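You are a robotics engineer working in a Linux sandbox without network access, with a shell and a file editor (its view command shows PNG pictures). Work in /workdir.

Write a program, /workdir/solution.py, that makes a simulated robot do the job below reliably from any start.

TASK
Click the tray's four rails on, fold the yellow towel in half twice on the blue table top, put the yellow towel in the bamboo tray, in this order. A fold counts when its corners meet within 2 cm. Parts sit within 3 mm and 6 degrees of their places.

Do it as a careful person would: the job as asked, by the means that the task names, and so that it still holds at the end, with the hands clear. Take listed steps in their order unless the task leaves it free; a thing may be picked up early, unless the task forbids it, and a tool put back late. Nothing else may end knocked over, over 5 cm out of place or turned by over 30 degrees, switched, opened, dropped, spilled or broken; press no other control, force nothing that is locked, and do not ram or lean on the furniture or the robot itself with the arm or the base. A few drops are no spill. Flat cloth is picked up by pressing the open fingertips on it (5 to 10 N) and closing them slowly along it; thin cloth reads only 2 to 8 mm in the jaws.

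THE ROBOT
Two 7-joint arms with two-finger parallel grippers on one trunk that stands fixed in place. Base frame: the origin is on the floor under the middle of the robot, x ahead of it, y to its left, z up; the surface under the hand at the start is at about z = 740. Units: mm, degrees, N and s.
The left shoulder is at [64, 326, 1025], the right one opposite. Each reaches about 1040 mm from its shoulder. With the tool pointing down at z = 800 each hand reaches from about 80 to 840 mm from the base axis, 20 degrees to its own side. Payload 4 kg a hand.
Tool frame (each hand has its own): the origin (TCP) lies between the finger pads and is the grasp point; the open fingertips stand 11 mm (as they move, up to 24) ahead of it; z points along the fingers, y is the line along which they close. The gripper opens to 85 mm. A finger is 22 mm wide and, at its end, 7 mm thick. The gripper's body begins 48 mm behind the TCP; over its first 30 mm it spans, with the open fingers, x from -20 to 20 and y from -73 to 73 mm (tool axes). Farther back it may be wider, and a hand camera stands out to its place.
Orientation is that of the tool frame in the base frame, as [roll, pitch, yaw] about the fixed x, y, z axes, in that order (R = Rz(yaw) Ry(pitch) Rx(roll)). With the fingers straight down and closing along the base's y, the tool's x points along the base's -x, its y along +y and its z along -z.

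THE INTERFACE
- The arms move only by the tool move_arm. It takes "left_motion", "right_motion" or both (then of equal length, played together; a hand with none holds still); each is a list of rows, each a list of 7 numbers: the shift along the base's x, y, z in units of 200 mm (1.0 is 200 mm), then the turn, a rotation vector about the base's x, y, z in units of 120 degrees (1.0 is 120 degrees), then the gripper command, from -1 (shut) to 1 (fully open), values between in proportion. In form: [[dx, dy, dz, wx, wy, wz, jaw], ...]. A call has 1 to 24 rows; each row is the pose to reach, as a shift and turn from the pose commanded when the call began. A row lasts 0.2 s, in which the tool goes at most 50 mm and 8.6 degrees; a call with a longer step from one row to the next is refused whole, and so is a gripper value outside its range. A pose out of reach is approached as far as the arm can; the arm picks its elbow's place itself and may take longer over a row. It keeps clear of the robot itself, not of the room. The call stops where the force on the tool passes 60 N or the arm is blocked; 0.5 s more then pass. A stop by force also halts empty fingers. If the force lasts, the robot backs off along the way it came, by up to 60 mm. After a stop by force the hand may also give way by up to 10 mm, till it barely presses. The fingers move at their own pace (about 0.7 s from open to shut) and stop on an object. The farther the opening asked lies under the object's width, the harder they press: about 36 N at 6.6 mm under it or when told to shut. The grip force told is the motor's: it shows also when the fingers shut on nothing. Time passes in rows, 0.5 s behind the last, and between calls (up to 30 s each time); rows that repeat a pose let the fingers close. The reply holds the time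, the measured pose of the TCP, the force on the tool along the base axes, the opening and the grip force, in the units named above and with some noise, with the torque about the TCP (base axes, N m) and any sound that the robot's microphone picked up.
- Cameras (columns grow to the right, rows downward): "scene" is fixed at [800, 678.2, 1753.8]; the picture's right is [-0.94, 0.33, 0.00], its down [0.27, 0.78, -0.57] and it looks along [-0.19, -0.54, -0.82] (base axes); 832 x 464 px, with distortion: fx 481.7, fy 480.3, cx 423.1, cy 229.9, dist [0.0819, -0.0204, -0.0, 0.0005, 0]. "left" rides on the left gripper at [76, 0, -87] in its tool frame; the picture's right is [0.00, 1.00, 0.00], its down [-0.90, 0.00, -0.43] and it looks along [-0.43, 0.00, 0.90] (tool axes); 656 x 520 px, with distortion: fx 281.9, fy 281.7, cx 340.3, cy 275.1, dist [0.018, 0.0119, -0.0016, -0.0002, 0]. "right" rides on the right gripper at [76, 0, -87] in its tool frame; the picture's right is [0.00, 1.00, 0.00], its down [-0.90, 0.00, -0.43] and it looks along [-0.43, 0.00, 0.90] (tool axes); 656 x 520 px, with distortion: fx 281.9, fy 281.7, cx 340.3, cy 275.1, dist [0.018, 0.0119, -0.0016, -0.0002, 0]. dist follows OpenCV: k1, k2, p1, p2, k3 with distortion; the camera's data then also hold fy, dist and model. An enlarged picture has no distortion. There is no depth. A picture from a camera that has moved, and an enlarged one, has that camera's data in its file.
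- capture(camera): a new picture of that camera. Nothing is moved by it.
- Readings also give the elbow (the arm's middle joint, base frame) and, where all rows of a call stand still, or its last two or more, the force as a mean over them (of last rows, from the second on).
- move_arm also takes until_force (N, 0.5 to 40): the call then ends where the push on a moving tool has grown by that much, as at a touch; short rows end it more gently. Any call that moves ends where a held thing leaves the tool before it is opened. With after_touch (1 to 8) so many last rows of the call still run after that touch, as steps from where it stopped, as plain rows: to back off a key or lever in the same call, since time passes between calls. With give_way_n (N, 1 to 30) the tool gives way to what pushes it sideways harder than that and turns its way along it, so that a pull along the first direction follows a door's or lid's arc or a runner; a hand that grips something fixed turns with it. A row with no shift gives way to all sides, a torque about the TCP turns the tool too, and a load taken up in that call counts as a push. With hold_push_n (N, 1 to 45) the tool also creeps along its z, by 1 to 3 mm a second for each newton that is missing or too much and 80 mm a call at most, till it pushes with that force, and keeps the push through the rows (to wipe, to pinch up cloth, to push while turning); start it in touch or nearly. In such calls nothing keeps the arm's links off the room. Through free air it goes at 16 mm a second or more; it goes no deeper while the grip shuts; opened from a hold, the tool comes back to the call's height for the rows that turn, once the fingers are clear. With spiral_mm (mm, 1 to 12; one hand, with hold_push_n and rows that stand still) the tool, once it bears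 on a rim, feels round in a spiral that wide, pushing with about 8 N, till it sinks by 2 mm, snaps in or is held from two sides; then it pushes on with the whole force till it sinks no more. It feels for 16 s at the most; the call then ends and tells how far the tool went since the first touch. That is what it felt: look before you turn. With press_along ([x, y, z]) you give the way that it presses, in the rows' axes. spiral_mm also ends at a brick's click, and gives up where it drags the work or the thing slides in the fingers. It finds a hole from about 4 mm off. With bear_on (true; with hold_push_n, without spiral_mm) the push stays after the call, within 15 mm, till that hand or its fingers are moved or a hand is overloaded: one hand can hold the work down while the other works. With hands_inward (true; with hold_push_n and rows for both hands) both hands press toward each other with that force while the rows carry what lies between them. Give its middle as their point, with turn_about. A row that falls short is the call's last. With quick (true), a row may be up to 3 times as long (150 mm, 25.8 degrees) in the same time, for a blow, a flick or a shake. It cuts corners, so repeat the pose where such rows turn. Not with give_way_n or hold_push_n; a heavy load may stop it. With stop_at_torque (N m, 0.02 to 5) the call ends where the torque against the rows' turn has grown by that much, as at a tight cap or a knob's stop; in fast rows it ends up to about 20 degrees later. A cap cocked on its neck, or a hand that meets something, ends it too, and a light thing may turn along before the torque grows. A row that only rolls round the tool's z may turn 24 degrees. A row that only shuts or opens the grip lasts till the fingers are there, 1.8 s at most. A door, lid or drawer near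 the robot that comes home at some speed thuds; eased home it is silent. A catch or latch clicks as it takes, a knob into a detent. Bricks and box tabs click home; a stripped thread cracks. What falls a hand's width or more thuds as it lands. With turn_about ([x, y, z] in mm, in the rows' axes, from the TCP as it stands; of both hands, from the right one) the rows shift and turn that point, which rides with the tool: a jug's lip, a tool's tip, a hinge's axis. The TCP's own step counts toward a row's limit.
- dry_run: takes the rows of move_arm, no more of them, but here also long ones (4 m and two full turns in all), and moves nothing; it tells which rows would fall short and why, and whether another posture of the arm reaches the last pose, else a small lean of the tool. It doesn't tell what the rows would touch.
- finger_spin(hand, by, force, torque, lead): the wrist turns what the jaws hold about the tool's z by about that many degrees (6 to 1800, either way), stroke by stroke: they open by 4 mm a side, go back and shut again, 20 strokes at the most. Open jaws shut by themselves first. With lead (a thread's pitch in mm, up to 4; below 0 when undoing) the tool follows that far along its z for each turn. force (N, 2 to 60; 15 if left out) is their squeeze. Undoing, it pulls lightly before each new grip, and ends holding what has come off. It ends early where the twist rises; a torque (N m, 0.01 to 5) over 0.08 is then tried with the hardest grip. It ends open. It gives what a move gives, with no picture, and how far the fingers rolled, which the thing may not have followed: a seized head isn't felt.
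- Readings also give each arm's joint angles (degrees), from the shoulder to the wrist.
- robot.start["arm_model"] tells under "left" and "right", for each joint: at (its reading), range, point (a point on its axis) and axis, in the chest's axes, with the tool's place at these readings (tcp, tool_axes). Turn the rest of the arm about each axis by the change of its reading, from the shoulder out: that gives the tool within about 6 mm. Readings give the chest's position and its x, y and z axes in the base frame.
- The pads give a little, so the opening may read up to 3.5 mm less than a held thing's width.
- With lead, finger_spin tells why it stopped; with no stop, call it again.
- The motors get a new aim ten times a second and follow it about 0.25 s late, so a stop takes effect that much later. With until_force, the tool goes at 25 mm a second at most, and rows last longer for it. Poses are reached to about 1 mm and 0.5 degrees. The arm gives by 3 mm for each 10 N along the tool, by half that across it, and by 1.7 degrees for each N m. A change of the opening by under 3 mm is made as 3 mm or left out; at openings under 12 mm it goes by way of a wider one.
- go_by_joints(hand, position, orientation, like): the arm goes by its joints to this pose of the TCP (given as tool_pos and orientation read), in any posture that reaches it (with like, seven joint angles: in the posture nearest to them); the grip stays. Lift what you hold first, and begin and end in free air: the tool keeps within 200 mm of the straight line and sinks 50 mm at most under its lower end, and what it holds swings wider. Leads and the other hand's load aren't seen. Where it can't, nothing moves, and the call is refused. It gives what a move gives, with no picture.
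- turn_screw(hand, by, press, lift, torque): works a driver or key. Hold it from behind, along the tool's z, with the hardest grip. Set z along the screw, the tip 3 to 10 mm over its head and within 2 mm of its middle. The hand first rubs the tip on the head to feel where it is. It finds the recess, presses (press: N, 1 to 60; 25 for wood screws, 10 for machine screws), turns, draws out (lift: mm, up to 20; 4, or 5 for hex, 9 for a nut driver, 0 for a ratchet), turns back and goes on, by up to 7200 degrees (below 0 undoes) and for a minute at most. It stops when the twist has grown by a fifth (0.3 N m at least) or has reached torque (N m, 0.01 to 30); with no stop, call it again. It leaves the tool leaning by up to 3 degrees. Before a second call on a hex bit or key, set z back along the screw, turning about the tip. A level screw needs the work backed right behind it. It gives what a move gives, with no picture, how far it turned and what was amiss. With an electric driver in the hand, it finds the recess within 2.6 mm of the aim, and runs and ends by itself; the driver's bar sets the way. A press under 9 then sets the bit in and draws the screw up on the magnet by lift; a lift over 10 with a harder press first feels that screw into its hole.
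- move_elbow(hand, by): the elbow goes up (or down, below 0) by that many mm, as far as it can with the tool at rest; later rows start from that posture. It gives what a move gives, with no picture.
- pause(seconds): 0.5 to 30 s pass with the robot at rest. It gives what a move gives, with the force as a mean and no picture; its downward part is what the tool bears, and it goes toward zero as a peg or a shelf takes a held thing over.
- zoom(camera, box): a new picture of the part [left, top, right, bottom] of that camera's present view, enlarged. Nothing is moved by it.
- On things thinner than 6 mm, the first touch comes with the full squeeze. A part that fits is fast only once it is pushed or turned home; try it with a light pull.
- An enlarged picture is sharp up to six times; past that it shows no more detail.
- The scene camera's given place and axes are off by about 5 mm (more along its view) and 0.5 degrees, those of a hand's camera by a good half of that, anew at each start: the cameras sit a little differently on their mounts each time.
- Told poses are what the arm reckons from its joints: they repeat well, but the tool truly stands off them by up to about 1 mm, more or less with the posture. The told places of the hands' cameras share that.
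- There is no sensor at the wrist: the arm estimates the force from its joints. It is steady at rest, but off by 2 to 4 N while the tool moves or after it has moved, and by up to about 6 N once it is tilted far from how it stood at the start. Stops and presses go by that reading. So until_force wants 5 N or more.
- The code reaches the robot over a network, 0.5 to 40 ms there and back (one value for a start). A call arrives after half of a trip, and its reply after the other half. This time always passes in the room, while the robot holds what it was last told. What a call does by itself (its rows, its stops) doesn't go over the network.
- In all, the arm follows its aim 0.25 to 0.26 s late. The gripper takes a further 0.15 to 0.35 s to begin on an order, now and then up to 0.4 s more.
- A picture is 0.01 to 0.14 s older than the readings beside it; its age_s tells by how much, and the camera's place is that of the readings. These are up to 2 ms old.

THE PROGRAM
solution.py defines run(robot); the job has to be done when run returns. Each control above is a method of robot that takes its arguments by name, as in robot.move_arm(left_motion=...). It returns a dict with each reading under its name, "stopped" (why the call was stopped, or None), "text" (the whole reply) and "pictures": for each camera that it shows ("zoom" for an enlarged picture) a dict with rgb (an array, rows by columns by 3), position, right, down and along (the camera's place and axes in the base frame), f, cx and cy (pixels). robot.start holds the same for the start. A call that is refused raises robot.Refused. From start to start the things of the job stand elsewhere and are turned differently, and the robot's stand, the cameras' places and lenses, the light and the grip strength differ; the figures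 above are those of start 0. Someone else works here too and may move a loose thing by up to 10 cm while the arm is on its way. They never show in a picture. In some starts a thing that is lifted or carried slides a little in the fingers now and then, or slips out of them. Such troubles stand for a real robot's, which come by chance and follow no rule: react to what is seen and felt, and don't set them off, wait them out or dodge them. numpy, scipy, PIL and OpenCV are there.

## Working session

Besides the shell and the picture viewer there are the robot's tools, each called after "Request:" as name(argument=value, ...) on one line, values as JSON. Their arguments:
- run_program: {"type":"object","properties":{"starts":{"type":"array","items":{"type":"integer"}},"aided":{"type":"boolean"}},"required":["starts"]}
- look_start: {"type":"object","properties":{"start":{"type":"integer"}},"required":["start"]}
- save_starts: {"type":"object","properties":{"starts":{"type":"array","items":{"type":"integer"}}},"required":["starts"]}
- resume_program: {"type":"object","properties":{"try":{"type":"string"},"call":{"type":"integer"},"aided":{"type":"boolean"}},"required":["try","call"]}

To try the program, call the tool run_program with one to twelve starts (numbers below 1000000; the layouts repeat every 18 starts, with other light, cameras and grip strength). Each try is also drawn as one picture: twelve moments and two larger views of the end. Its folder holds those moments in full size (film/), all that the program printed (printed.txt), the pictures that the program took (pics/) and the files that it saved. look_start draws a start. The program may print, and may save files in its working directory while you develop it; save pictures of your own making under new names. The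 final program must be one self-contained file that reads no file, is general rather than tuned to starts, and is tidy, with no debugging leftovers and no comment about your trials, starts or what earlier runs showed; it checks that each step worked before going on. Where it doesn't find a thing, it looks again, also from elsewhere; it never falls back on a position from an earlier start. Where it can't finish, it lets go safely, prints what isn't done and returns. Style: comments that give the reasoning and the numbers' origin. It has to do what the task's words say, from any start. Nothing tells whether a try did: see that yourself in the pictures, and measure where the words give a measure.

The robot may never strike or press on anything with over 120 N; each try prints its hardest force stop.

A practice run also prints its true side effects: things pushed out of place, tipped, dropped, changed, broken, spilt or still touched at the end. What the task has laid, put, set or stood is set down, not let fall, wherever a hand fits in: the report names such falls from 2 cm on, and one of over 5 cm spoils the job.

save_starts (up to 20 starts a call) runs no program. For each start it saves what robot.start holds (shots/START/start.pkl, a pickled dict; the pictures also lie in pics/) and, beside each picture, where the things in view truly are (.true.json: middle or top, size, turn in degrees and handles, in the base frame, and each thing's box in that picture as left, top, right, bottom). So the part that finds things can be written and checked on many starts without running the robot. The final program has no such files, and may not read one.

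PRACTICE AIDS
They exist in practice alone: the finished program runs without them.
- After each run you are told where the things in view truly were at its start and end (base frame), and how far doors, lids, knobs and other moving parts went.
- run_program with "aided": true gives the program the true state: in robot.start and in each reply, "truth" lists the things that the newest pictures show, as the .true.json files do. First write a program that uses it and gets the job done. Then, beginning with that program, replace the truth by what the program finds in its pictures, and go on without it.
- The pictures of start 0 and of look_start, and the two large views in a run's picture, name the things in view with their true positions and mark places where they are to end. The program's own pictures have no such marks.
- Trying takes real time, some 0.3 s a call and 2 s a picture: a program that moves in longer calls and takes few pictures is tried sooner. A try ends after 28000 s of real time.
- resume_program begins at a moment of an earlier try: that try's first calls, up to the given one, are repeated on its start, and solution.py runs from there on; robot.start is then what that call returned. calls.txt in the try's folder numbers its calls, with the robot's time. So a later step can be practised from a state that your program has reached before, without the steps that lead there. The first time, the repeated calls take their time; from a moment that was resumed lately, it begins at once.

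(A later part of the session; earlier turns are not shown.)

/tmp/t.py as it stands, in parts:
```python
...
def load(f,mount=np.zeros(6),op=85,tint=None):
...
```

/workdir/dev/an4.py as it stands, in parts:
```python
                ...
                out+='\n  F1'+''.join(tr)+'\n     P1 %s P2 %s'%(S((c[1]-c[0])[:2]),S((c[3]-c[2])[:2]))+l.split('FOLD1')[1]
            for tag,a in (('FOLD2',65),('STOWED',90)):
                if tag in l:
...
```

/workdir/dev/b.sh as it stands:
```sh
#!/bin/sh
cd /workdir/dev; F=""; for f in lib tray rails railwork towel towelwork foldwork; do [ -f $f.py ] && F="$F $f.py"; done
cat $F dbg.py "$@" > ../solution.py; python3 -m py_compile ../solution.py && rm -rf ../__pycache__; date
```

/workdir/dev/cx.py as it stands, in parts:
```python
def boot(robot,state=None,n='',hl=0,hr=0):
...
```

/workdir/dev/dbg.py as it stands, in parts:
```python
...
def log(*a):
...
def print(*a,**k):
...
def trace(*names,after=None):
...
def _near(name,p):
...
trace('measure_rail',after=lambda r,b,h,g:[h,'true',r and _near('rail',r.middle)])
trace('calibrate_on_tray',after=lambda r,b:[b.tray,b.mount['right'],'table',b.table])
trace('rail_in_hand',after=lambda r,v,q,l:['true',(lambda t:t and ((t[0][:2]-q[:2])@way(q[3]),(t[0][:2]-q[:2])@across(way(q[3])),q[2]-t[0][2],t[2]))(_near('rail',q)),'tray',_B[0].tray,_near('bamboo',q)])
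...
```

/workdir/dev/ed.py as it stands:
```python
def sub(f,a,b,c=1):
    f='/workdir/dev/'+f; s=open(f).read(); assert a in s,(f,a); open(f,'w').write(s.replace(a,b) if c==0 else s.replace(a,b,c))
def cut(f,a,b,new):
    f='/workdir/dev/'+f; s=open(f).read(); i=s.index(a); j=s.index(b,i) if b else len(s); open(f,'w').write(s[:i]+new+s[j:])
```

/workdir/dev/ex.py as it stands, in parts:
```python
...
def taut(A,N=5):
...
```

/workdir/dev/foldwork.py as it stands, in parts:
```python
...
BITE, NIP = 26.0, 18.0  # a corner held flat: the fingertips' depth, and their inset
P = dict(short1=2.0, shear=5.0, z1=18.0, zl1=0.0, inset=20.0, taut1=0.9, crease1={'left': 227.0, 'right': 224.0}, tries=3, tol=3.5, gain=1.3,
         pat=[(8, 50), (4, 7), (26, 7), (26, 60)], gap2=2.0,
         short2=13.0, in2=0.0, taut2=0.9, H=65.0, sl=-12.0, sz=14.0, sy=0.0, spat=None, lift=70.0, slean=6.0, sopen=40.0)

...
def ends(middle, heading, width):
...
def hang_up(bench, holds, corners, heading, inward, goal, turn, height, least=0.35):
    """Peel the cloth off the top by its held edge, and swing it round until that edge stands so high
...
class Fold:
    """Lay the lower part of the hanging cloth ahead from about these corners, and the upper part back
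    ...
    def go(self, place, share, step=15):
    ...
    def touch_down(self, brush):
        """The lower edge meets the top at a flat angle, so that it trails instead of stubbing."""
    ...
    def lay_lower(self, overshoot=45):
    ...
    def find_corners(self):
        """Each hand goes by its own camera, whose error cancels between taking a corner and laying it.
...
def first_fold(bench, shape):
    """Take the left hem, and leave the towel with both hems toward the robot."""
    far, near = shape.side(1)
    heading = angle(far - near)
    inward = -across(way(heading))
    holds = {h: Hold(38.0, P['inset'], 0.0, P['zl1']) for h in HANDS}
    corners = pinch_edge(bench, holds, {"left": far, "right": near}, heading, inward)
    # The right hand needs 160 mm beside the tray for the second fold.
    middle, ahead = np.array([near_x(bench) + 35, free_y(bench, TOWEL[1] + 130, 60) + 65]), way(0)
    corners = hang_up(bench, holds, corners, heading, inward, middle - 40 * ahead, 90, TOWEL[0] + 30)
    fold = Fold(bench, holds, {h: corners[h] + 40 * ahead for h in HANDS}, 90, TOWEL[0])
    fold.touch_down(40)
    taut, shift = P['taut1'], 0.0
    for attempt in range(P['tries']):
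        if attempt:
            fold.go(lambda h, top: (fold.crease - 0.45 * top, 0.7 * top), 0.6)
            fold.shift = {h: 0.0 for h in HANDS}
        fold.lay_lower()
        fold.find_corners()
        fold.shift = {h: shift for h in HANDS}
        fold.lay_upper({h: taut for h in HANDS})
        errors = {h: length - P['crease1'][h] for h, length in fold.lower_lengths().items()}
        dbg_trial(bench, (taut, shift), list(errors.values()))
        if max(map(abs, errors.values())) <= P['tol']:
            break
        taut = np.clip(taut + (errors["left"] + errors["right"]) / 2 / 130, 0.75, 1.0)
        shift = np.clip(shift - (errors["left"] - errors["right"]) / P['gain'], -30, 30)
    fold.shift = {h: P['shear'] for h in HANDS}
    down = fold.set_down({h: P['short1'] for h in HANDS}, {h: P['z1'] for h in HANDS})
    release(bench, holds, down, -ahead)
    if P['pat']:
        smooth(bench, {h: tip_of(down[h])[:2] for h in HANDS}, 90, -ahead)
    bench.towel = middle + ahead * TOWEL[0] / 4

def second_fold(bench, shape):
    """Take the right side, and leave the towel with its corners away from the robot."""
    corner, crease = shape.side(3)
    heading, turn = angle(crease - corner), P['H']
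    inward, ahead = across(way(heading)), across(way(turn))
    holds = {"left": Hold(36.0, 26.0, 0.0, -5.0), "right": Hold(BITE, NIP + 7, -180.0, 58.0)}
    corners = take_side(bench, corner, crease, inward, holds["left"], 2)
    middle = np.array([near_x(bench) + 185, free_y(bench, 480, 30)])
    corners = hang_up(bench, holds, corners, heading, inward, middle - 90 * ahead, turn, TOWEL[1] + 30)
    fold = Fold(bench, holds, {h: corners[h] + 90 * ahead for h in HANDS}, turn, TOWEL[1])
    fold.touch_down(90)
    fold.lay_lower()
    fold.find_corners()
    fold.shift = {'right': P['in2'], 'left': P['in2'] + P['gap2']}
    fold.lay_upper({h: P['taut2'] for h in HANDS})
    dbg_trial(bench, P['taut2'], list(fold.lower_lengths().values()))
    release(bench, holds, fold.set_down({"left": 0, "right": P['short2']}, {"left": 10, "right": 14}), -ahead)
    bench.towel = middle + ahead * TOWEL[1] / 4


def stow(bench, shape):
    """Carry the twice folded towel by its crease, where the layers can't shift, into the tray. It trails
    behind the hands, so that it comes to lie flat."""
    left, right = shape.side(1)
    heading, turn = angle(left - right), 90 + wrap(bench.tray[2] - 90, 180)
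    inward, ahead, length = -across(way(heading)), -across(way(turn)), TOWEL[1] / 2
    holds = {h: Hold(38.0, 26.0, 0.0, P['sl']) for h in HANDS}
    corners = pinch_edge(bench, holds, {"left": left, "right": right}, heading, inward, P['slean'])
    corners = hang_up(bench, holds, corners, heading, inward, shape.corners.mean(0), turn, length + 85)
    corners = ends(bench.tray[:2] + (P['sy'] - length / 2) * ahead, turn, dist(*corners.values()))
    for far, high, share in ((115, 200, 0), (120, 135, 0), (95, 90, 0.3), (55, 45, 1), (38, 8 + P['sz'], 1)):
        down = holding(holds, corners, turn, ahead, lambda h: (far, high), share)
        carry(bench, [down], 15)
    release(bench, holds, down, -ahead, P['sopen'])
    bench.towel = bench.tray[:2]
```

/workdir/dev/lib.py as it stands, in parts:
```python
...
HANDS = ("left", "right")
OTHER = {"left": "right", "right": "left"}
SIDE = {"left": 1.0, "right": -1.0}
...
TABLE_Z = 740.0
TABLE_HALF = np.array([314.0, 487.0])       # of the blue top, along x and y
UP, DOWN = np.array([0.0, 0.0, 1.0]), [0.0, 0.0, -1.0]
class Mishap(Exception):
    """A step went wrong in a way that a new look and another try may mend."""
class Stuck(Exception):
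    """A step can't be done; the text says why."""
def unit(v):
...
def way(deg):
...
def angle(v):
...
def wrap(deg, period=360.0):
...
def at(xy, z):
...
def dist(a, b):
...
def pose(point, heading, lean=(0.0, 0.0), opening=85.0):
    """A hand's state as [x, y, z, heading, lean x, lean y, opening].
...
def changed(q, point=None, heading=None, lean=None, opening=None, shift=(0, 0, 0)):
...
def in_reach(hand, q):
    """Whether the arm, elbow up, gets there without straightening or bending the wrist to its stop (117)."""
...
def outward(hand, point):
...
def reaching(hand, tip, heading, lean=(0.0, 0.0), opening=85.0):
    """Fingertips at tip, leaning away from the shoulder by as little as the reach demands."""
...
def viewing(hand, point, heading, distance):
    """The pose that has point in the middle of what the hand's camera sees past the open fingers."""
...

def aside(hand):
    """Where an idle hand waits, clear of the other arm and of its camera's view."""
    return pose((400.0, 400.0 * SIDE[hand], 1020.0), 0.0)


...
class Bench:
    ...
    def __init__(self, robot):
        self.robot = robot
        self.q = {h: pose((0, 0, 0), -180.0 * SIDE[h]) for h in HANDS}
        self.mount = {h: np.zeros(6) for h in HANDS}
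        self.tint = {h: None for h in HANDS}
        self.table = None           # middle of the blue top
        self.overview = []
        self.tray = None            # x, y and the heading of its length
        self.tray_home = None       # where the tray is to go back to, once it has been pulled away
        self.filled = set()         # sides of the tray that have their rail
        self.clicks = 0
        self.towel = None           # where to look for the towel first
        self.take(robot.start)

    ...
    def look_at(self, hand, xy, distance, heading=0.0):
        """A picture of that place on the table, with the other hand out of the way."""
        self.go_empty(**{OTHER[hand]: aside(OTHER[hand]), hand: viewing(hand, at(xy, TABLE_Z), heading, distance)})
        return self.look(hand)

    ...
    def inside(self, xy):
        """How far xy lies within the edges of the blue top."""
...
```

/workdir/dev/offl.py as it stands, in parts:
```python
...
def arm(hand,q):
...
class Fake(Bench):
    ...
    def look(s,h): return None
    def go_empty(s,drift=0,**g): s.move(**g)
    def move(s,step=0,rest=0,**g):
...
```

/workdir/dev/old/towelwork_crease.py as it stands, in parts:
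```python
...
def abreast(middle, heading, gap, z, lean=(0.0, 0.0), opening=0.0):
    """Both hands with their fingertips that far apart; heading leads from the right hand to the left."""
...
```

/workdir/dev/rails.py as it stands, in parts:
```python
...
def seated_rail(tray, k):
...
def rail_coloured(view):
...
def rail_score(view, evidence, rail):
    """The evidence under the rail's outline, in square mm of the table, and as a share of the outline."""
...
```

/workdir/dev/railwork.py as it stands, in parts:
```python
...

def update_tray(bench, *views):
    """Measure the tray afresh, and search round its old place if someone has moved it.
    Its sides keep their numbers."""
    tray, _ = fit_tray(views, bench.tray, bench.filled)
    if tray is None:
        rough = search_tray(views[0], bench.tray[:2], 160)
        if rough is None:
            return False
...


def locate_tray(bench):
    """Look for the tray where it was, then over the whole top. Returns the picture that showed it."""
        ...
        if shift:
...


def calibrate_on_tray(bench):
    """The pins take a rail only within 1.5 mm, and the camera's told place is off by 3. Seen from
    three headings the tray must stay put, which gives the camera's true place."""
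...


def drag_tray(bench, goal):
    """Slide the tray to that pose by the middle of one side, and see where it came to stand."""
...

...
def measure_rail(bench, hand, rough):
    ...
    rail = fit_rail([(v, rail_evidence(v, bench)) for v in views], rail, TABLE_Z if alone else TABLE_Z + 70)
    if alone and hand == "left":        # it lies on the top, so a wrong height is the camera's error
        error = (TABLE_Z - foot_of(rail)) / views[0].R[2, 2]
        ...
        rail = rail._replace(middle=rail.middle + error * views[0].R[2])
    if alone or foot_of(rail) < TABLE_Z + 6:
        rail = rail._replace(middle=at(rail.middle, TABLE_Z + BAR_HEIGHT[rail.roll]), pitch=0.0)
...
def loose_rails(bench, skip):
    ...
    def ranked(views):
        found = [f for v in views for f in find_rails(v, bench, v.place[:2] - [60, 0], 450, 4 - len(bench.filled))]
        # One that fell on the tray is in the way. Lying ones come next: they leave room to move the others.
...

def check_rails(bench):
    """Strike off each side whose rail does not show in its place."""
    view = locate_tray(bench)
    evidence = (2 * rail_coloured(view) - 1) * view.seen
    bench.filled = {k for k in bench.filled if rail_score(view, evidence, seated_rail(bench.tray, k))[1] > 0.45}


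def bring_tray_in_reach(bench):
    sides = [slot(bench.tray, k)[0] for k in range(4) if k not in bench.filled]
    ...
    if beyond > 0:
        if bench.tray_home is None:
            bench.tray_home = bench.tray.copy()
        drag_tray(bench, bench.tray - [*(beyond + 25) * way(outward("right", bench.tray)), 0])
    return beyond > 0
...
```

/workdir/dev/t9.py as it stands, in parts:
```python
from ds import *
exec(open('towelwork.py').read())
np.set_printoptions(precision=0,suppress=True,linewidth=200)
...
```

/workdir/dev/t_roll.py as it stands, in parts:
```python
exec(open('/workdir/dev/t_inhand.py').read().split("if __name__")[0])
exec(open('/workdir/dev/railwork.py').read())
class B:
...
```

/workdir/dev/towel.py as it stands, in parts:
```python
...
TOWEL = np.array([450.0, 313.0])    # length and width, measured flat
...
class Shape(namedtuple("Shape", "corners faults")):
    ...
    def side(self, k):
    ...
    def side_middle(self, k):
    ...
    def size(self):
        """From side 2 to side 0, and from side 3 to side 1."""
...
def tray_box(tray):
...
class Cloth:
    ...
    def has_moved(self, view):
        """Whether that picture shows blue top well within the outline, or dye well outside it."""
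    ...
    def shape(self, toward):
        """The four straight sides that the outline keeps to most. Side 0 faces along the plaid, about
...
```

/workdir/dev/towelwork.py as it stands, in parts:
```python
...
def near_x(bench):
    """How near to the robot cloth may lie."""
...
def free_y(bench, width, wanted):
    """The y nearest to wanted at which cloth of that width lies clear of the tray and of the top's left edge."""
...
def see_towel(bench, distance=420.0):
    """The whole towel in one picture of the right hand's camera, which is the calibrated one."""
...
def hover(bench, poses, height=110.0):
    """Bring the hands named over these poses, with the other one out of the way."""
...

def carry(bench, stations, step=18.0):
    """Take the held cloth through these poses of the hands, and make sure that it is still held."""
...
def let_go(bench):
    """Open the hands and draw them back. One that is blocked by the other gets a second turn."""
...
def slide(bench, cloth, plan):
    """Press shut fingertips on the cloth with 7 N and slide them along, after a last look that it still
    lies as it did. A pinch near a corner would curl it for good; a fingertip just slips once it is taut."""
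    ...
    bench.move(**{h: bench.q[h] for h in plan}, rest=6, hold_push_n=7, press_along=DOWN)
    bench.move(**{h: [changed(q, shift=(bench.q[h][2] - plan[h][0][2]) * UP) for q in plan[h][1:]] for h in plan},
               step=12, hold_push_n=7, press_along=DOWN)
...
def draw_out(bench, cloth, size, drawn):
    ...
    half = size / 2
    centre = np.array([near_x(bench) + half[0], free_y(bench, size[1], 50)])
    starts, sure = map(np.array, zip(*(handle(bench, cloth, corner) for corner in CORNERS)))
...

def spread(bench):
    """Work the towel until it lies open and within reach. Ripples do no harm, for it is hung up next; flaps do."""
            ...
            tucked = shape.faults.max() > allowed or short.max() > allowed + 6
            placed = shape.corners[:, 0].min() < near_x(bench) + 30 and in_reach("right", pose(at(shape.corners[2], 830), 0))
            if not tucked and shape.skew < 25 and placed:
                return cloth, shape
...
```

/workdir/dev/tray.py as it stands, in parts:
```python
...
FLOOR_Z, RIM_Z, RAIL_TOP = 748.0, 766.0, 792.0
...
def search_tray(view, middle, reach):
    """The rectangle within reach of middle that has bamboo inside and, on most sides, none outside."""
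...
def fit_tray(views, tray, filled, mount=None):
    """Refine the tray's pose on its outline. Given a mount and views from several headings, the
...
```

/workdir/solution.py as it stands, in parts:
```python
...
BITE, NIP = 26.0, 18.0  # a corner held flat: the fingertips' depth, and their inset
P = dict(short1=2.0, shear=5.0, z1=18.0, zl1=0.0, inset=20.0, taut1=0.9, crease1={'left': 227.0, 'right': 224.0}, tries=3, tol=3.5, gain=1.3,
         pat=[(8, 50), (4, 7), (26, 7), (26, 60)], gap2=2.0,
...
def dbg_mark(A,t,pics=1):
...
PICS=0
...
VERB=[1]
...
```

```bash
cd /workdir/dev; cp -r . /tmp/dev_bak_067; cat > /tmp/e.py <<'EOF'
exec(open('/workdir/dev/ed.py').read())
# --- look_at keeps the other hand further off
sub('lib.py','''        self.go_empty(**{OTHER[hand]: aside(OTHER[hand]), hand: viewing(hand, at(xy, TABLE_Z), heading, distance)})
''','''        goal = viewing(hand, at(xy, TABLE_Z), heading, distance)
        self.go_empty(**{OTHER[hand]: aside(OTHER[hand], goal), hand: goal})
''')
sub('lib.py','''def aside(hand):
    """Where an idle hand waits, clear of the other arm and of its camera's view."""
    return pose((400.0, 400.0 * SIDE[hand], 1020.0), 0.0)
''','''def aside(hand, busy=(0.0, 0.0)):
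    """Where an idle hand waits, clear of the busy one and of its camera's view."""
    return pose((400.0, SIDE[hand] * np.clip(SIDE[hand] * busy[1] + 320, 400, 640), 1020.0), 0.0)
''')
sub('lib.py','''        self.tray_home = None       # where the tray is to go back to, once it has been pulled away
''','')
sub('railwork.py','''        if bench.tray_home is None:
            bench.tray_home = bench.tray.copy()
''','')
cut('railwork.py','def update_tray','def locate_tray','''def rails_shown(view, tray, sides):
    evidence = (2 * rail_coloured(view) - 1) * view.seen
    return {k for k in sides if rail_score(view, evidence, seated_rail(tray, k))[1] > 0.45}


def update_tray(bench, *views):
    """Measure the tray afresh, and search round its old place if someone has moved it.
    Its sides keep their numbers."""
    tray, _ = fit_tray(views, bench.tray, bench.filled)
    if tray is None:
        rough = search_tray(views[0], bench.tray[:2], 160)
        if rough is None:
            return False
        rough[2] = bench.tray[2] + wrap(rough[2] - bench.tray[2], 180)
        tray, _ = fit_tray(views, rough, bench.filled)
    # The towel, folded once, has the tray's size, but it has no rails.
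    if tray is None or (len(bench.filled) == 4 and not rails_shown(views[0], tray, bench.filled)):
        return False
    bench.tray = tray
    return True


''')
cut('railwork.py','def calibrate_on_tray','def drag_tray','''def calibrate_on_tray(bench, hand):
    """The pins take a rail only within 1.5 mm, and a camera's told place is off by 3. Seen from
    three headings the tray must stay put, which gives the camera's true place."""
    for attempt in range(4):
        try:
            if attempt or bench.tray is None:
                locate_tray(bench)
            bearing = outward(hand, bench.tray)
            views = [bench.look_at(hand, bench.tray[:2], 300 + 25 * attempt, bearing + SIDE[hand] * turn)
                     for turn in (-120, 0, 120)]
        except Mishap as mishap:
            print("Trying again, because", mishap)
            continue
        tray, mount = fit_tray(views, bench.tray, bench.filled, np.zeros(6))
        if tray is not None:
            bench.tray, bench.mount[hand] = tray, mount
            return
    raise Stuck("the tray could not be measured")


''')
cut('railwork.py','''    if alone and hand == "left":''','''    if alone or foot_of''','')
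sub('railwork.py','450, 4 - len(bench.filled))]','450, 6 - len(bench.filled))]')
cut('railwork.py','def check_rails','def bring_tray','''def check_rails(bench):
    """Strike off each side whose rail does not show in its place."""
    view = locate_tray(bench)
    bench.filled = rails_shown(view, bench.tray, bench.filled)


''')
sub('railwork.py','''    calibrate_on_tray(bench)
''','''    calibrate_on_tray(bench, "right")
    calibrate_on_tray(bench, "left")
''')
sub('dbg.py',"trace('calibrate_on_tray',after=lambda r,b:[b.tray,b.mount['right'],'table',b.table])","trace('calibrate_on_tray',after=lambda r,b,h:[b.tray,b.mount[h][:3],10*b.mount[h][3:],'true',_near('bamboo',b.tray),'table',b.table])")
# --- spread
sub('towelwork.py','free_y(bench, size[1], 50)','free_y(bench, size[1], 30)')
sub('towelwork.py','''            placed = shape.corners[:, 0].min() < near_x(bench) + 30 and in_reach("right", pose(at(shape.corners[2], 830), 0))
''','''            placed = all(in_reach(h, pose(at(corner + 28 * unit(cloth.middle - corner), 820), 0))
                         and bench.inside(corner) > 12 for h, corner in zip(HANDS, hem_of(shape)))
''')
sub('towelwork.py','''def spread(bench):''','''def hem_of(shape):
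    """The ends of the short side by which the towel is taken, for the left hand and for the right."""
    return shape.side(1 if shape.size[0] < shape.size[1] else 2)


def spread(bench):''')
sub('towelwork.py','''def carry(bench, stations''','''def press_on(bench, cloth, poses, force):
    """Set the fingertips on the cloth, after a last look that it still lies as it did."""
    hover(bench, poses)
    if cloth.has_moved(bench.look(max(poses))):
        raise Mishap("the towel has been moved")
    bench.move(**poses)
    bench.move(**{h: bench.q[h] for h in poses}, rest=6, hold_push_n=force, press_along=DOWN)


def carry(bench, stations''')
cut('towelwork.py','''    """Press shut fingertips on the cloth with 7 N''','''    bench.move(**{h: [changed(q, shift=(bench''','''    """Press shut fingertips on the cloth with 7 N and slide them along. A pinch near a corner would
    curl it for good; a fingertip just slips once the cloth is taut."""
    press_on(bench, cloth, {h: plan[h][0] for h in plan}, 7)
''')
# --- fold 1
sub('foldwork.py','''    far, near = shape.side(1)
''','''    far, near = hem_of(shape)
''')
sub('foldwork.py','/ 2 / 130, 0.75','/ 2 / 190, 0.75')
sub('foldwork.py','tries=3, tol=3.5, gain=1.3','tries=4, tol=3.0, gain=2.0')
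sub('foldwork.py',"short2=13.0, in2=0.0, taut2=0.9, H=65.0, sl=-12.0, sz=14.0, sy=0.0, spat=None, lift=70.0, slean=6.0, sopen=40.0)",
 "short2=10.0, in2=0.0, taut2=0.9, H=65.0, lift=70.0, drags=[(60, 125)], span=85.0, free=45.0, reopen=80.0, sf=7.0, uf=5.0, sin=26.0)")
cut('foldwork.py','''    middle = np.array([near_x(bench) + 185''','''    fold.find_corners()
    fold.shift = {'right''','''    middle = np.array([near_x(bench) + 195, free_y(bench, 480, 30)])
    for n, (drag, high) in enumerate(P['drags']):
        if not n:
            corners = hang_up(bench, holds, corners, heading, inward, middle - (90 + drag) * ahead, turn, TOWEL[1] + 30)
            width = dist(*corners.values())
        fold = Fold(bench, holds, ends(middle - drag * ahead, turn, width), turn, TOWEL[1])
        if n:
            fold.go(lambda h, top: (80, 300), 0.35)
            fold.go(lambda h, top: (-90, 315), 0.35)
        log('DRAG', drag, high)
        fold.touch_down(90)
        if drag:
            fold.go(lambda h, top: (198, top), 0.3)
            fold.corners = ends(middle, turn, width)
            if high < 100:
                fold.go(lambda h, top: (250 - drag, high), 0.3)
            fold.go(lambda h, top: (210 + (125 - high) * 0.7, high), 0.3)
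            fold.go(lambda h, top: (fold.crease + 5, top - 2), 0.3)
        else:
            fold.lay_lower()
''')
cut('foldwork.py','def stow(',None,'''def abreast(middle, heading, gap, z, opening=0.0):
    return {h: reaching(h, at(xy, z), heading, opening=opening) for h, xy in ends(middle, heading, gap).items()}


def sweep(bench, start, end, still, force):
    """Open or shut the pressed fingertips along the cloth, while the finger on that side stands still."""
    bench.move(**{h: [changed(bench.q[h], opening=w, shift=at(still, 0) * (start - w) / 2)
                      for w in np.linspace(start, end, 18)[1:]] for h in HANDS}, rest=2, hold_push_n=force)


def stow(bench, cloth, shape, centre, turn, floor):
    """Pinch all four layers up into a ridge, carry the towel by that into the tray, and draw it flat."""
    span, free, gap = P['span'], P['free'], shape.size[0] - 2 * P['sin']
    lap = TOWEL[1] / 2 - span - free
    heading = angle(np.subtract(*shape.side(3)[::-1]))
    ahead, inward = way(heading - 90), way(turn - 90)
    held = shape.side_middle(3) - free * ahead
    press_on(bench, cloth, abreast(held - ahead * span / 2, heading, gap, TABLE_Z + 12, span), P['sf'])
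    dbg_mark(bench, "pressed", 0)
    sweep(bench, span, 0, ahead, P['sf'])
    dbg_mark(bench, "pinched")
    if min(bench.width(h) for h in HANDS) < 0.8:
        raise Mishap("the fingers missed the cloth")
    goal = centre + inward * (TOWEL[1] / 4 + 4 - free)
    carry(bench, [abreast(held + 0.6 * free * ahead, heading, gap, TABLE_Z + free + 10),
                  abreast(held + free * ahead, heading, gap, 900), abreast(goal + inward * free, turn, gap, 900)], 15)
    for far, high in ((free, free + 15), (-8, lap + 8), (5, 10), (0, 9)):
        carry(bench, [abreast(goal + inward * far, turn, gap, floor + high)], 15)
    bench.move(**{h: bench.q[h] for h in HANDS}, rest=6, hold_push_n=P['uf'])
    sweep(bench, np.mean([bench.width(h) for h in HANDS]), P['reopen'], inward, P['uf'])
    dbg_mark(bench, "opened")
    bench.move(**{h: changed(bench.q[h], shift=110 * UP) for h in HANDS}, step=15)
    bench.towel = centre
''')
EOF
python3 /tmp/e.py
cat > x5.py <<'EOF'
def park(A):
    drag_tray(A,np.array([max(A.table[0]-TABLE_HALF[0]+130,450),-290,A.tray[2]+wrap(90-A.tray[2],180)]))
def st1(A,S):
    first_fold(A,S)
def st2(A):
    C=see_towel(A,360); S=C.shape(0); log('FOLD1',S.lengths,S.faults,S.skew)
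    VERB[0]=2; second_fold(A,S); VERB[0]=1
def st3(A):
    C=see_towel(A,300); S=C.shape(P['H']); log('FOLD2',S.lengths,S.faults,S.skew,S.corners)
    locate_tray(A); park(A)
    for v in P.get('cycles',[]):
        C=see_towel(A,300); old=dict(P); P.update(v)
        VERB[0]=2; stow(A,C,C.shape(P['H']),np.array([near_x(A)+130,40]),P['H'],TABLE_Z); VERB[0]=1; P.update(old)
        C=see_towel(A,300); S=C.shape(P['H']); log('CYCLE',S.lengths,S.faults,v)
    C=see_towel(A,300)
    VERB[0]=2; stow(A,C,C.shape(P['H']),A.tray[:2],90+wrap(A.tray[2]-90,180),FLOOR_Z); VERB[0]=1
    C=see_towel(A,300); S=C.shape(0); log('STOWED',S.lengths,S.faults,S.corners.mean(0),A.tray)
def towel_stage(A):
    if tray_box(A.tray)[:,1].max()>-225:
        drag_tray(A,np.array([min(A.tray[0],600),-345,A.tray[2]-wrap(A.tray[2],180)]))
    while 1:
        C,S=spread(A); log('SPREAD',S.lengths,S.faults,S.skew)
        try: st1(A,S); st2(A); st3(A); return
        except Mishap as e:
            log('MISHAP',_tb.format_exc()[-430:].replace('\n',' '))
            if A.reply['time_s']>P.get('until',0): raise
            let_go(A)
EOF
cat > x9.py <<'EOF'
def run(robot):
  global PICS; PICS=1
  try:
    A=boot(robot,'051_start71',182); log(A.mount['left'],A.tray,A.table)
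    P.update(drags=[(0,125),(60,125),(60,60),(0,125),(40,125)],cycles=[{},dict(reopen=85.)])
    calibrate_on_tray(A,'left')
    towel_stage(A)
  except Exception: log('FAILED',_tb.format_exc())
EOF
sed -i "s/for tag,a in (('FOLD2',65),('STOWED',90))/for tag,a in (('FOLD2',65),('CYCLE',65),('STOWED',90))/" an4.py
./b.sh cx.py x5.py x9.py; cat offl.py
```

```text
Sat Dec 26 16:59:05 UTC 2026
# offline walk through the fold routines with a fake robot: reach and wrist roll
import re,sys
src=''.join(open(f'/workdir/dev/{f}.py').read() for f in 'lib tray rails railwork towel towelwork foldwork'.split()); exec(src)
def arm(hand,q):
    z=axes(q)[:,2]; w=q[:3]-WRIST*z; line=w-SHOULDER[hand]; span=np.linalg.norm(line); line/=span
    a=np.arccos(np.clip((span**2+FOREARM**2-UPPER_ARM**2)/(2*span*FOREARM),-1,1)); f=line*np.cos(a)-unit(UP-line[2]*line)*np.sin(a)
    x0=unit(f-(f@z)*z); x=axes(q)[:,0]
    return w,w-FOREARM*f,span,np.degrees(np.arccos(f@z)),np.degrees(np.arctan2(np.cross(x,x0)@z,x@x0))
class Fake(Bench):
    def __init__(s,table,tray): s.table=np.array(table,float); s.tray=np.array(tray,float); s.q={h:aside(h) for h in HANDS}
    def width(s,h): return max(4.5,s.q[h][6])
    def look(s,h): return None
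    def go_empty(s,drift=0,**g): s.move(**g)
    def move(s,step=0,rest=0,**g):
        P_={h:np.atleast_2d(g[h]) for h in HANDS if h in g}; n=len(next(iter(P_.values())))
        for i in (range(n) if n<4 or len(P_)==2 and P_['left'][0][6]==0 else [n-1]):
            for h in P_: s.q[h]=P_[h][i]
            A={h:arm(h,s.q[h]) for h in HANDS}
            pts={h:np.vstack([np.linspace(A[h][1],A[h][0],12),np.linspace(A[h][0],s.q[h][:3]-100*axes(s.q[h])[:,2],12)]) for h in HANDS}
            if 'hold_push_n' not in g: print('|'.join('%4d %4d %3d h%4d l%3d %3d sp%3d b%3d r%4d'%(*(tip_of(s.q[h])-[0,0,740]),s.q[h][3],*s.q[h][4:6],*A[h][2:]) if h in P_ else ' '*43 for h in HANDS),'gap %d'%np.linalg.norm(pts['left'][:,None]-pts['right'],axis=2).min())
def find_corner(b,v,g,o): return g
def dbg_corners(*a): pass
def find_crease(*a): return 6
dbg_trial=dbg_mark=dbg_seen=dbg_corners
R=lambda x0,x1,y0,y1:Shape(np.array([[x1,y0],[x1,y1],[x0,y1],[x0,y0]],float),np.zeros(4))
if __name__=='__main__':
    B=Fake((721,-65),(537,-330,90)); print('F1'); first_fold(B,R(432,745,-165,285)); m=B.towel
    print('F2'); second_fold(B,R(m[0]-112,m[0]+112,m[1]-156,m[1]+156)); m=B.towel
    print('ST'); S=R(-112,112,-78,78); S=Shape(m+S.corners@np.array([way(P['H']),way(P['H']+90)]),S.faults); print(S.corners); B.tray[1]=-290; stow(B,S)
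```

```bash
cd /workdir/dev; cat > /tmp/o.py <<'EOF'
__name__='x'; exec(open('/workdir/dev/offl.py').read())
import pickle
L=pickle.load(open('/workdir/dev/layouts.pkl','rb'))
for k in sorted(L):
    t=np.array(L[k][1]); s='%2d %s tab %s'%(k,t.round(),np.round(L[k][0]))
    for turn in (-120,0,120):
        q=viewing('left',at(t,740),outward('left',t)+turn,300); s+=' | z%4d lean%3d sp%3d b%3d r%4d'%(q[2],np.linalg.norm(q[4:6]),*arm('left',q)[2:])
    print(s)
EOF
python3 /tmp/o.py
```

```text
 0 [ 610. -247.] tab [670.  35.] | z 947 lean 16 sp702 b 72 r-123 | z 940 lean 10 sp699 b 77 r   0 | z 947 lean 16 sp702 b 72 r 123
 1 [ 571. -422.] tab [621. -15.] | z 934 lean 27 sp701 b 57 r-123 | z 920 lean 22 sp697 b 61 r   0 | z 934 lean 27 sp701 b 57 r 123AttributeError: 'NoneType' object has no attribute 'rint'

The above exception was the direct cause of the following exception:

Traceback (most recent call last):
  File "/tmp/o.py", line 5, in <module>
    t=np.array(L[k][1]); s='%2d %s tab %s'%(k,t.round(),np.round(L[k][0]))
                                                        ~~~~~~~~^^^^^^^^^
TypeError: loop of ufunc does not support argument 0 of type NoneType which has no callable rint method
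```

Request:
resume_program(try="051_start71", call=182, aided=true)

```text
start 71: the program ran to its end; ended at 330 s after 11 calls; force stops 0; side effects: none; picture: runs/068_start71/film.png
truly, at the start (base frame, mm): bamboo tray middle [598.0, -316.0, 758.0], turned 92.0 degrees; long tray rail middle [381.0, 124.0, 747.0], turned 102.0 degrees; long tray rail middle [365.0, 356.0, 747.0], turned -120.0 degrees; short tray rail middle [432.0, 240.0, 753.0], turned -1.0 degrees; short tray rail middle [639.0, 174.0, 747.0], turned -108.0 degrees; yellow towel middle [519.0, -41.0, 760.0], its own corners [[458.0, 59.0, 741.0], [455.0, -84.0, 741.0], [633.0, -103.0, 741.0], [579.0, 87.0, 741.0]], 22% lying open; blue table top top [571.0, -65.0, 740.0], turned 90.0 degrees; bamboo tray top [598.0, -316.0, 748.0], turned -88.0 degrees; cutlery divider middle [411.0, 510.0, 795.0], turned -90.0 degrees; cutlery holder middle [508.0, 510.0, 784.0], turned -90.0 degrees; cutlery divider middle [375.0, 510.0, 795.0], turned -90.0 degrees; divider packing middle [393.0, 510.0, 752.0], turned -90.0 degrees; drain bung middle [313.0, 510.0, 751.0], turned -90.0 degrees; glass prong middle [485.0, 595.0, 801.0], turned -90.0 degrees; glass prong middle [529.0, 595.0, 801.0], turned -90.0 degrees; glass prong middle [441.0, 595.0, 801.0], turned -90.0 degrees
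truly, at the end (base frame, mm): bamboo tray middle [598.0, -316.0, 758.0], turned 92.0 degrees; long tray rail middle [602.0, -422.0, 779.0], turned 92.0 degrees; long tray rail middle [593.0, -210.0, 779.0], turned 92.0 degrees; short tray rail middle [455.0, -322.0, 779.0], turned -88.0 degrees; short tray rail middle [741.0, -311.0, 779.0], turned -88.0 degrees; yellow towel middle [545.0, 80.0, 741.0], its own corners [[387.0, 308.0, 741.0], [391.0, -143.0, 741.0], [702.0, -145.0, 741.0], [700.0, 308.0, 741.0]], 97% lying open; blue table top top [571.0, -65.0, 740.0], turned 90.0 degrees; bamboo tray top [598.0, -316.0, 748.0], turned -88.0 degrees
```

```bash
cd /workdir; cat runs/068_start71/log.txt | cut -c1-220; cat runs/068_start71/joints.txt; cat runs/068_start71/printed.txt | cut -c1-250; ls runs/068_start71/pics
```

```text
[0 310s] [0.  0.  3.6 0.  0.  0. ] [ 598.  -318.7    2.3] [576. -60.]
[10 327s] < calibrate_on_tray None [ 599.4 -315.7    2.4] [-0.7 -0.3  5.6] [ 0.9 -1.2 -0.4] true ([ 598. -316.  758.] 92.0 0) table [576. -60.]
[10 327s] > drag_tray [ 599.4 -345.    -0. ]
[11 327s]   REACH (left_joint angles: [52.4, 61.3, -2.3, 27.2, 3.2, 71.4, -123.5] right_joint angles: [28.2, 28.3, 41.6, 112.2, -25.0, 48.7, -55.6] right hand out of reach, approached as far as the arm can: row 12 (row 1
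[11 330s] FAILED Traceback (most recent call last):
  File "solution.py", line 1759, in run
    towel_stage(A)
    ~~~~~~~~~~~^^^
  File "solution.py", line 1745, in towel_stage
    drag_tray(A,np.array([min(A.tray[0],600),-345,A.tray[2]-wrap(A.tray[2],180)]))
    ~~~~~~~~~^^^^^^^^^^^^^^^^^^^^^^^^^^^^^^^^^^^^^^^^^^^^^^^^^^^^^^^^^^^^^^^^^^^^^
  File "solution.py", line 1667, in g
    r=f(*a,**k)
  File "solution.py", line 736, in drag_tray
    bench.move(right=changed(path[0], at(path[0], CARRY_Z), opening=40))
    ~~~~~~~~~~^^^^^^^^^^^^^^^^^^^^^^^^^^^^^^^^^^^^^^^^^^^^^^^^^^^^^^^^^^
  File "solution.py", line 316, in move
    raise Mishap("a pose was out of reach")
<run_path>.Mishap: a pose was out of reach

2 move_arm 314 [499, 60, 981] [14, 26, -23, 88, 8, 57, 51] [239, 292, 1404] [454, -252, 1043] [22, 13, 15, 93, -4, 74, -7] [149, -300, 1435]
3 move_arm 318 [589, -256, 945] [41, 64, -33, 26, 31, 73, 115] [348, 88, 1214] [401, -575, 1020] [-13, 18, 31, 92, -9, 72, 46] [186, -365, 1425]
6 move_arm 322 [541, -252, 934] [47, 62, -17, 28, 16, 77, -4] [317, 65, 1227] [399, -571, 1020] [-12, 17, 31, 93, -9, 72, 45] [183, -364, 1426]
9 move_arm 327 [538, -298, 946] [53, 61, -2, 27, 3, 71, -124] [289, 40, 1227] [400, -619, 1020] [-19, 22, 31, 87, -11, 75, 51] [207, -388, 1415]
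11 move_arm 330 [539, -298, 945] [52, 61, -2, 27, 3, 71, -124] [289, 41, 1227] [454, -339, 874] [28, 28, 42, 112, -25, 49, -56] [242, -240, 1393]
218_right.json
218_right.png
222_left.json
222_left.png
225_left.json
225_left.png
229_left.json
229_left.png
```

```bash
cd /workdir/dev; cat > /tmp/e.py <<'EOF'
exec(open('/workdir/dev/ed.py').read())
sub('railwork.py','''            bench.tray, bench.mount[hand] = tray, mount
            return
''','''            bench.tray, bench.mount[hand] = tray, mount
            return bench.go_empty(left=aside("left"))
''')
EOF
python3 /tmp/e.py; ./b.sh cx.py x5.py x9.py
```

```text
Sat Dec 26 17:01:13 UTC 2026
```

Request:
resume_program(try="051_start71", call=182, aided=true)

```text
start 71: the program ran to its end; ended at 377 s after 39 calls; force stops 0; side effects: glass towel is still touched; picture: runs/069_start71/film.png
truly, at the start (base frame, mm): bamboo tray middle [598.0, -316.0, 758.0], turned 92.0 degrees; long tray rail middle [381.0, 124.0, 747.0], turned 102.0 degrees; long tray rail middle [365.0, 356.0, 747.0], turned -120.0 degrees; short tray rail middle [432.0, 240.0, 753.0], turned -1.0 degrees; short tray rail middle [639.0, 174.0, 747.0], turned -108.0 degrees; yellow towel middle [519.0, -41.0, 760.0], its own corners [[458.0, 59.0, 741.0], [455.0, -84.0, 741.0], [633.0, -103.0, 741.0], [579.0, 87.0, 741.0]], 22% lying open; blue table top top [571.0, -65.0, 740.0], turned 90.0 degrees; bamboo tray top [598.0, -316.0, 748.0], turned -88.0 degrees; cutlery divider middle [411.0, 510.0, 795.0], turned -90.0 degrees; cutlery holder middle [508.0, 510.0, 784.0], turned -90.0 degrees; cutlery divider middle [375.0, 510.0, 795.0], turned -90.0 degrees; divider packing middle [393.0, 510.0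, 752.0], turned -90.0 degrees; drain bung middle [313.0, 510.0, 751.0], turned -90.0 degrees; glass prong middle [485.0, 595.0, 801.0], turned -90.0 degrees; glass prong middle [529.0, 595.0, 801.0], turned -90.0 degrees; glass prong middle [441.0, 595.0, 801.0], turned -90.0 degrees
truly, at the end (base frame, mm): bamboo tray middle [601.0, -335.0, 758.0], turned 92.0 degrees; long tray rail middle [605.0, -441.0, 779.0], turned 92.0 degrees; long tray rail middle [597.0, -229.0, 779.0], turned 92.0 degrees; short tray rail middle [458.0, -341.0, 779.0], turned -88.0 degrees; short tray rail middle [744.0, -329.0, 779.0], turned -88.0 degrees; yellow towel middle [598.0, 128.0, 791.0], its own corners [[651.0, -33.0, 924.0], [429.0, -22.0, 742.0], [428.0, 284.0, 741.0], [651.0, 278.0, 924.0]], 55% lying open; blue table top top [571.0, -65.0, 740.0], turned 90.0 degrees; bamboo tray top [601.0, -335.0, 748.0], turned -88.0 degrees; cutlery holder middle [508.0, 510.0, 784.0], turned -90.0 degrees; glass prong middle [485.0, 595.0, 801.0], turned -90.0 degrees; cutlery divider middle [375.0, 510.0, 795.0], turned -90.0 degrees; divider packing middle [393.0, 510.0, 752.0], turned -90.0 degrees
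```

```bash
cd /workdir; cat runs/069_start71/log.txt | cut -c1-260; cat runs/069_start71/joints.txt | tail -22
```

```text
[0 310s] [0.  0.  3.6 0.  0.  0. ] [ 598.  -318.7    2.3] [576. -60.]
[11 332s] < calibrate_on_tray None [ 599.5 -315.8    2.5] [-0.6 -0.4  5.3] [ 1.3 -1.   0. ] true ([ 598. -316.  758.] 92.0 0) table [576. -60.]
[11 332s] > drag_tray [ 599.5 -345.    -0. ]
[24 350s] see 1.01 [[387,308,741],[391,-143,741],[702,-145,741],[700,308,741]] (451 311 453 313 552 547) 0.97 747
[24 350s] SPREAD [453.7 311.6 453.4 314.2] [3.3 3.2 7.4 7.4] 0.16
[39 377s] FAILED Traceback (most recent call last):
  File "solution.py", line 1759, in run
    towel_stage(A)
    ~~~~~~~~~~~^^^
  File "solution.py", line 1748, in towel_stage
    try: st1(A,S); st2(A); st3(A); return
         ~~~^^^^^
  File "solution.py", line 1729, in st1
    first_fold(A,S)
    ~~~~~~~~~~^^^^^
  File "solution.py", line 1538, in first_fold
    fold.find_corners()
    ~~~~~~~~~~~~~~~~~^^
  File "solution.py", line 1503, in find_corners
    dbg_corners(self.bench, self.corners)
    ^^^^^^^^^^^
NameError: name 'dbg_corners' is not defined

6 move_arm 322 [541, -252, 934] [47, 62, -17, 28, 16, 77, -4] [317, 65, 1227] [399, -571, 1020] [-12, 17, 31, 93, -9, 72, 45] [183, -364, 1426]
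9 move_arm 327 [538, -299, 945] [53, 61, -2, 27, 4, 72, -124] [289, 40, 1226] [400, -619, 1019] [-19, 22, 31, 87, -11, 75, 51] [208, -388, 1415]
11 move_arm 332 [400, 400, 1020] [-18, 8, -6, 103, 1, 69, 10] [111, 352, 1442] [400, -619, 1019] [-19, 22, 31, 87, -11, 75, 51] [208, -387, 1415]
12 move_arm 335 [400, 400, 1020] [-17, 8, -6, 103, 1, 69, 10] [111, 352, 1442] [457, -322, 865] [31, 30, 42, 112, -27, 48, -62] [247, -224, 1387]
13 move_arm 335 [400, 400, 1020] [-17, 8, -6, 103, 1, 69, 10] [112, 352, 1442] [456, -323, 826] [29, 34, 40, 115, -32, 42, -56] [274, -221, 1371]
14 move_arm 337 [400, 400, 1020] [-17, 8, -6, 103, 1, 69, 10] [112, 352, 1442] [457, -322, 796] [26, 38, 36, 116, -36, 38, -53] [296, -222, 1356]
15 move_arm 339 [400, 400, 1020] [-17, 8, -6, 103, 1, 69, 10] [112, 352, 1442] [455, -322, 796] [26, 38, 36, 116, -36, 38, -53] [295, -222, 1356]
16 move_arm 340 [400, 400, 1020] [-17, 8, -6, 103, 1, 69, 10] [112, 352, 1442] [458, -341, 796] [23, 38, 36, 116, -36, 38, -52] [302, -234, 1356]
17 move_arm 342 [400, 400, 1020] [-17, 8, -6, 103, 1, 69, 10] [112, 352, 1442] [458, -344, 796] [23, 38, 37, 116, -37, 38, -52] [302, -233, 1355]
18 move_arm 343 [400, 400, 1020] [-17, 8, -6, 103, 1, 69, 10] [112, 352, 1442] [459, -344, 865] [29, 30, 44, 112, -28, 48, -60] [252, -233, 1387]
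20 move_arm 346 [400, 400, 1020] [-18, 8, -7, 103, 1, 69, 11] [112, 352, 1442] [577, -316, 1079] [14, 29, 24, 63, -11, 90, 7] [263, -285, 1390]
23 move_arm 350 [400, 400, 1020] [-18, 8, -6, 104, 1, 69, 11] [111, 352, 1442] [522, 78, 1070] [46, 48, 21, 30, -16, 104, -36] [279, -107, 1306]
26 move_arm 353 [680, 292, 836] [-2, 54, -8, 62, 5, 65, -6] [397, 344, 1276] [409, 291, 835] [62, 79, 19, 2, -18, 101, -60] [262, 31, 1100]
29 move_arm 354 [680, 294, 766] [-2, 59, -8, 65, 5, 57, -5] [418, 347, 1245] [408, 292, 765] [64, 79, 21, 18, -19, 87, -58] [247, 38, 1105]
30 move_arm 356 [680, 295, 760] [-2, 59, -8, 65, 5, 56, -6] [420, 345, 1241] [409, 295, 760] [64, 79, 20, 18, -19, 86, -58] [247, 39, 1104]
31 move_arm 360 [683, 268, 764] [1, 59, -8, 64, 5, 56, -8] [420, 331, 1243] [409, 271, 764] [65, 72, 20, 35, -18, 77, -54] [232, 31, 1154]
32 move_arm 363 [577, 244, 993] [10, 32, 2, 73, -2, 76, -46] [279, 295, 1382] [371, 72, 988] [59, 30, 12, 77, -6, 74, -9] [174, -150, 1388]
33 move_arm 367 [385, 262, 1205] [20, 3, 9, 74, 0, 103, -101] [86, 326, 1445] [384, -12, 1206] [46, 20, 4, 53, -1, 105, 47] [162, -231, 1421]
34 move_arm 369 [425, 262, 1178] [18, 8, 10, 74, -2, 98, -98] [117, 317, 1442] [425, -12, 1178] [43, 25, 4, 50, -2, 105, 50] [195, -212, 1406]
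35 move_arm 371 [506, 262, 1151] [16, 19, 12, 64, -4, 97, -96] [195, 297, 1422] [504, -12, 1152] [38, 36, 7, 37, -4, 108, 56] [258, -184, 1366]
36 move_arm 376 [692, 262, 948] [10, 50, 11, 47, -8, 83, -92] [379, 278, 1294] [690, -14, 948] [28, 58, 6, 30, -4, 86, 64] [379, -166, 1244]
37 move_arm 377 [652, 262, 946] [12, 44, 11, 60, -8, 77, -92] [347, 277, 1328] [651, -12, 946] [29, 58, 5, 30, -5, 92, 64] [376, -160, 1245]
```

```bash
cd /workdir/dev; sed -n '1,/^def park/p' /tmp/dev_bak_067/x5.py | head -n -1 >> cx.py; cat > chk.py <<'EOF'
import dis,builtins,sys
src=open('/workdir/solution.py').read(); code=compile(src,'s','exec')
def walk(c):
    yield c
    for k in c.co_consts:
        if hasattr(k,'co_code'): yield from walk(k)
st={i.argval for c in walk(code) for i in dis.get_instructions(c) if i.opname in('STORE_NAME','STORE_GLOBAL')}
for c in walk(code):
    for i in dis.get_instructions(c):
        if i.opname in('LOAD_GLOBAL','LOAD_NAME') and i.argval not in st and not hasattr(builtins,i.argval) and i.argval!='__name__': print('UNDEFINED',i.argval,c.co_name)
import re
if 'P = dict(' in src:
    d=src[src.index('P = dict('):]; d=d[:d.index('\n\n')]; keys=set(re.findall(r'(\w+)=',d))
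    for k in set(re.findall(r"\bP\['(\w+)'\]",src))-keys: print('NO KEY',k)
EOF
sed -i 's|; date$|; python3 chk.py; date|' b.sh; ./b.sh cx.py x5.py x9.py; tail -22 cx.py | cut -c1-80
```

```text
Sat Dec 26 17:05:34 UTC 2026
def TC(A):
    A.robot.capture(camera='scene'); t=truth('towel')
    return np.array(t[0]['own_corners']) if t else np.zeros((4,3))
def show(A,tag):
    c=TC(A); D=np.linalg.norm(c[:,None]-c,axis=2).round().astype(int); t=truth('
    log(tag,str((c-[0,0,740]).round().astype(int).tolist()).replace(', ',','),[D
def dbg_corners(A,C): log('   corners',list(C.values()))
def dbg_seen(A,g,s): log('   guess',g,'seen',s); show(A,'  under')
def dbg_mark(A,t,pics=1):
    if VERB[0] or t!='open': show(A,'  '+t)
    if PICS and pics:
        for h in HANDS: A.robot.capture(camera=h)
PICS=0
def dbg_trial(A,p,L): log('TRIAL',p,'crease',L); show(A,'  at C')
_carry=carry
def carry(b,st,step=18.):
    _carry(b,st,step)
    if VERB[0] and (len(st)>1 or VERB[0]>1): show(b,'  carried')
VERB=[1]
_pe=pinch_edge
def pinch_edge(b,*a):
    r=_pe(b,*a); show(b,'  pinched'); log('   corners',list(r.values())); return
```

Request:
resume_program(try="051_start71", call=182, aided=true)

```text
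start 71: the program ran to its end; ended at 681 s after 310 calls; force stops 0; side effects: none; picture: runs/070_start71/film.png
truly, at the start (base frame, mm): bamboo tray middle [598.0, -316.0, 758.0], turned 92.0 degrees; long tray rail middle [381.0, 124.0, 747.0], turned 102.0 degrees; long tray rail middle [365.0, 356.0, 747.0], turned -120.0 degrees; short tray rail middle [432.0, 240.0, 753.0], turned -1.0 degrees; short tray rail middle [639.0, 174.0, 747.0], turned -108.0 degrees; yellow towel middle [519.0, -41.0, 760.0], its own corners [[458.0, 59.0, 741.0], [455.0, -84.0, 741.0], [633.0, -103.0, 741.0], [579.0, 87.0, 741.0]], 22% lying open; blue table top top [571.0, -65.0, 740.0], turned 90.0 degrees; bamboo tray top [598.0, -316.0, 748.0], turned -88.0 degrees; cutlery divider middle [411.0, 510.0, 795.0], turned -90.0 degrees; cutlery holder middle [508.0, 510.0, 784.0], turned -90.0 degrees; cutlery divider middle [375.0, 510.0, 795.0], turned -90.0 degrees; divider packing middle [393.0, 510.0, 752.0], turned -90.0 degrees; drain bung middle [313.0, 510.0, 751.0], turned -90.0 degrees; glass prong middle [485.0, 595.0, 801.0], turned -90.0 degrees; glass prong middle [529.0, 595.0, 801.0], turned -90.0 degrees; glass prong middle [441.0, 595.0, 801.0], turned -90.0 degrees
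truly, at the end (base frame, mm): bamboo tray middle [455.0, -289.0, 758.0], turned 179.0 degrees; long tray rail middle [561.0, -291.0, 779.0], turned 179.0 degrees; long tray rail middle [349.0, -288.0, 779.0], turned 179.0 degrees; short tray rail middle [453.0, -432.0, 779.0], turned -1.0 degrees; short tray rail middle [456.0, -146.0, 779.0], turned -1.0 degrees; yellow towel middle [485.0, -289.0, 764.0], its own corners [[542.0, -399.0, 751.0], [539.0, -391.0, 751.0], [537.0, -382.0, 750.0], [533.0, -379.0, 749.0]], 16% lying open; blue table top top [571.0, -65.0, 740.0], turned 90.0 degrees; bamboo tray top [455.0, -289.0, 748.0], turned -1.0 degrees; cutlery divider middle [411.0, 510.0, 795.0], turned -90.0 degrees; cutlery divider middle [375.0, 510.0, 795.0], turned -90.0 degrees; cutlery holder middle [508.0, 510.0, 784.0], turned -90.0 degrees; divider packing middle [393.0, 510.0, 752.0], turned -90.0 degrees; glass prong middle [397.0, 595.0, 801.0], turned -90.0 degrees; glass prong middle [441.0, 595.0, 801.0], turned -90.0 degrees; drain bung middle [313.0, 510.0, 751.0], turned -90.0 degrees; glass prong middle [485.0, 595.0, 801.0], turned -90.0 degrees
```

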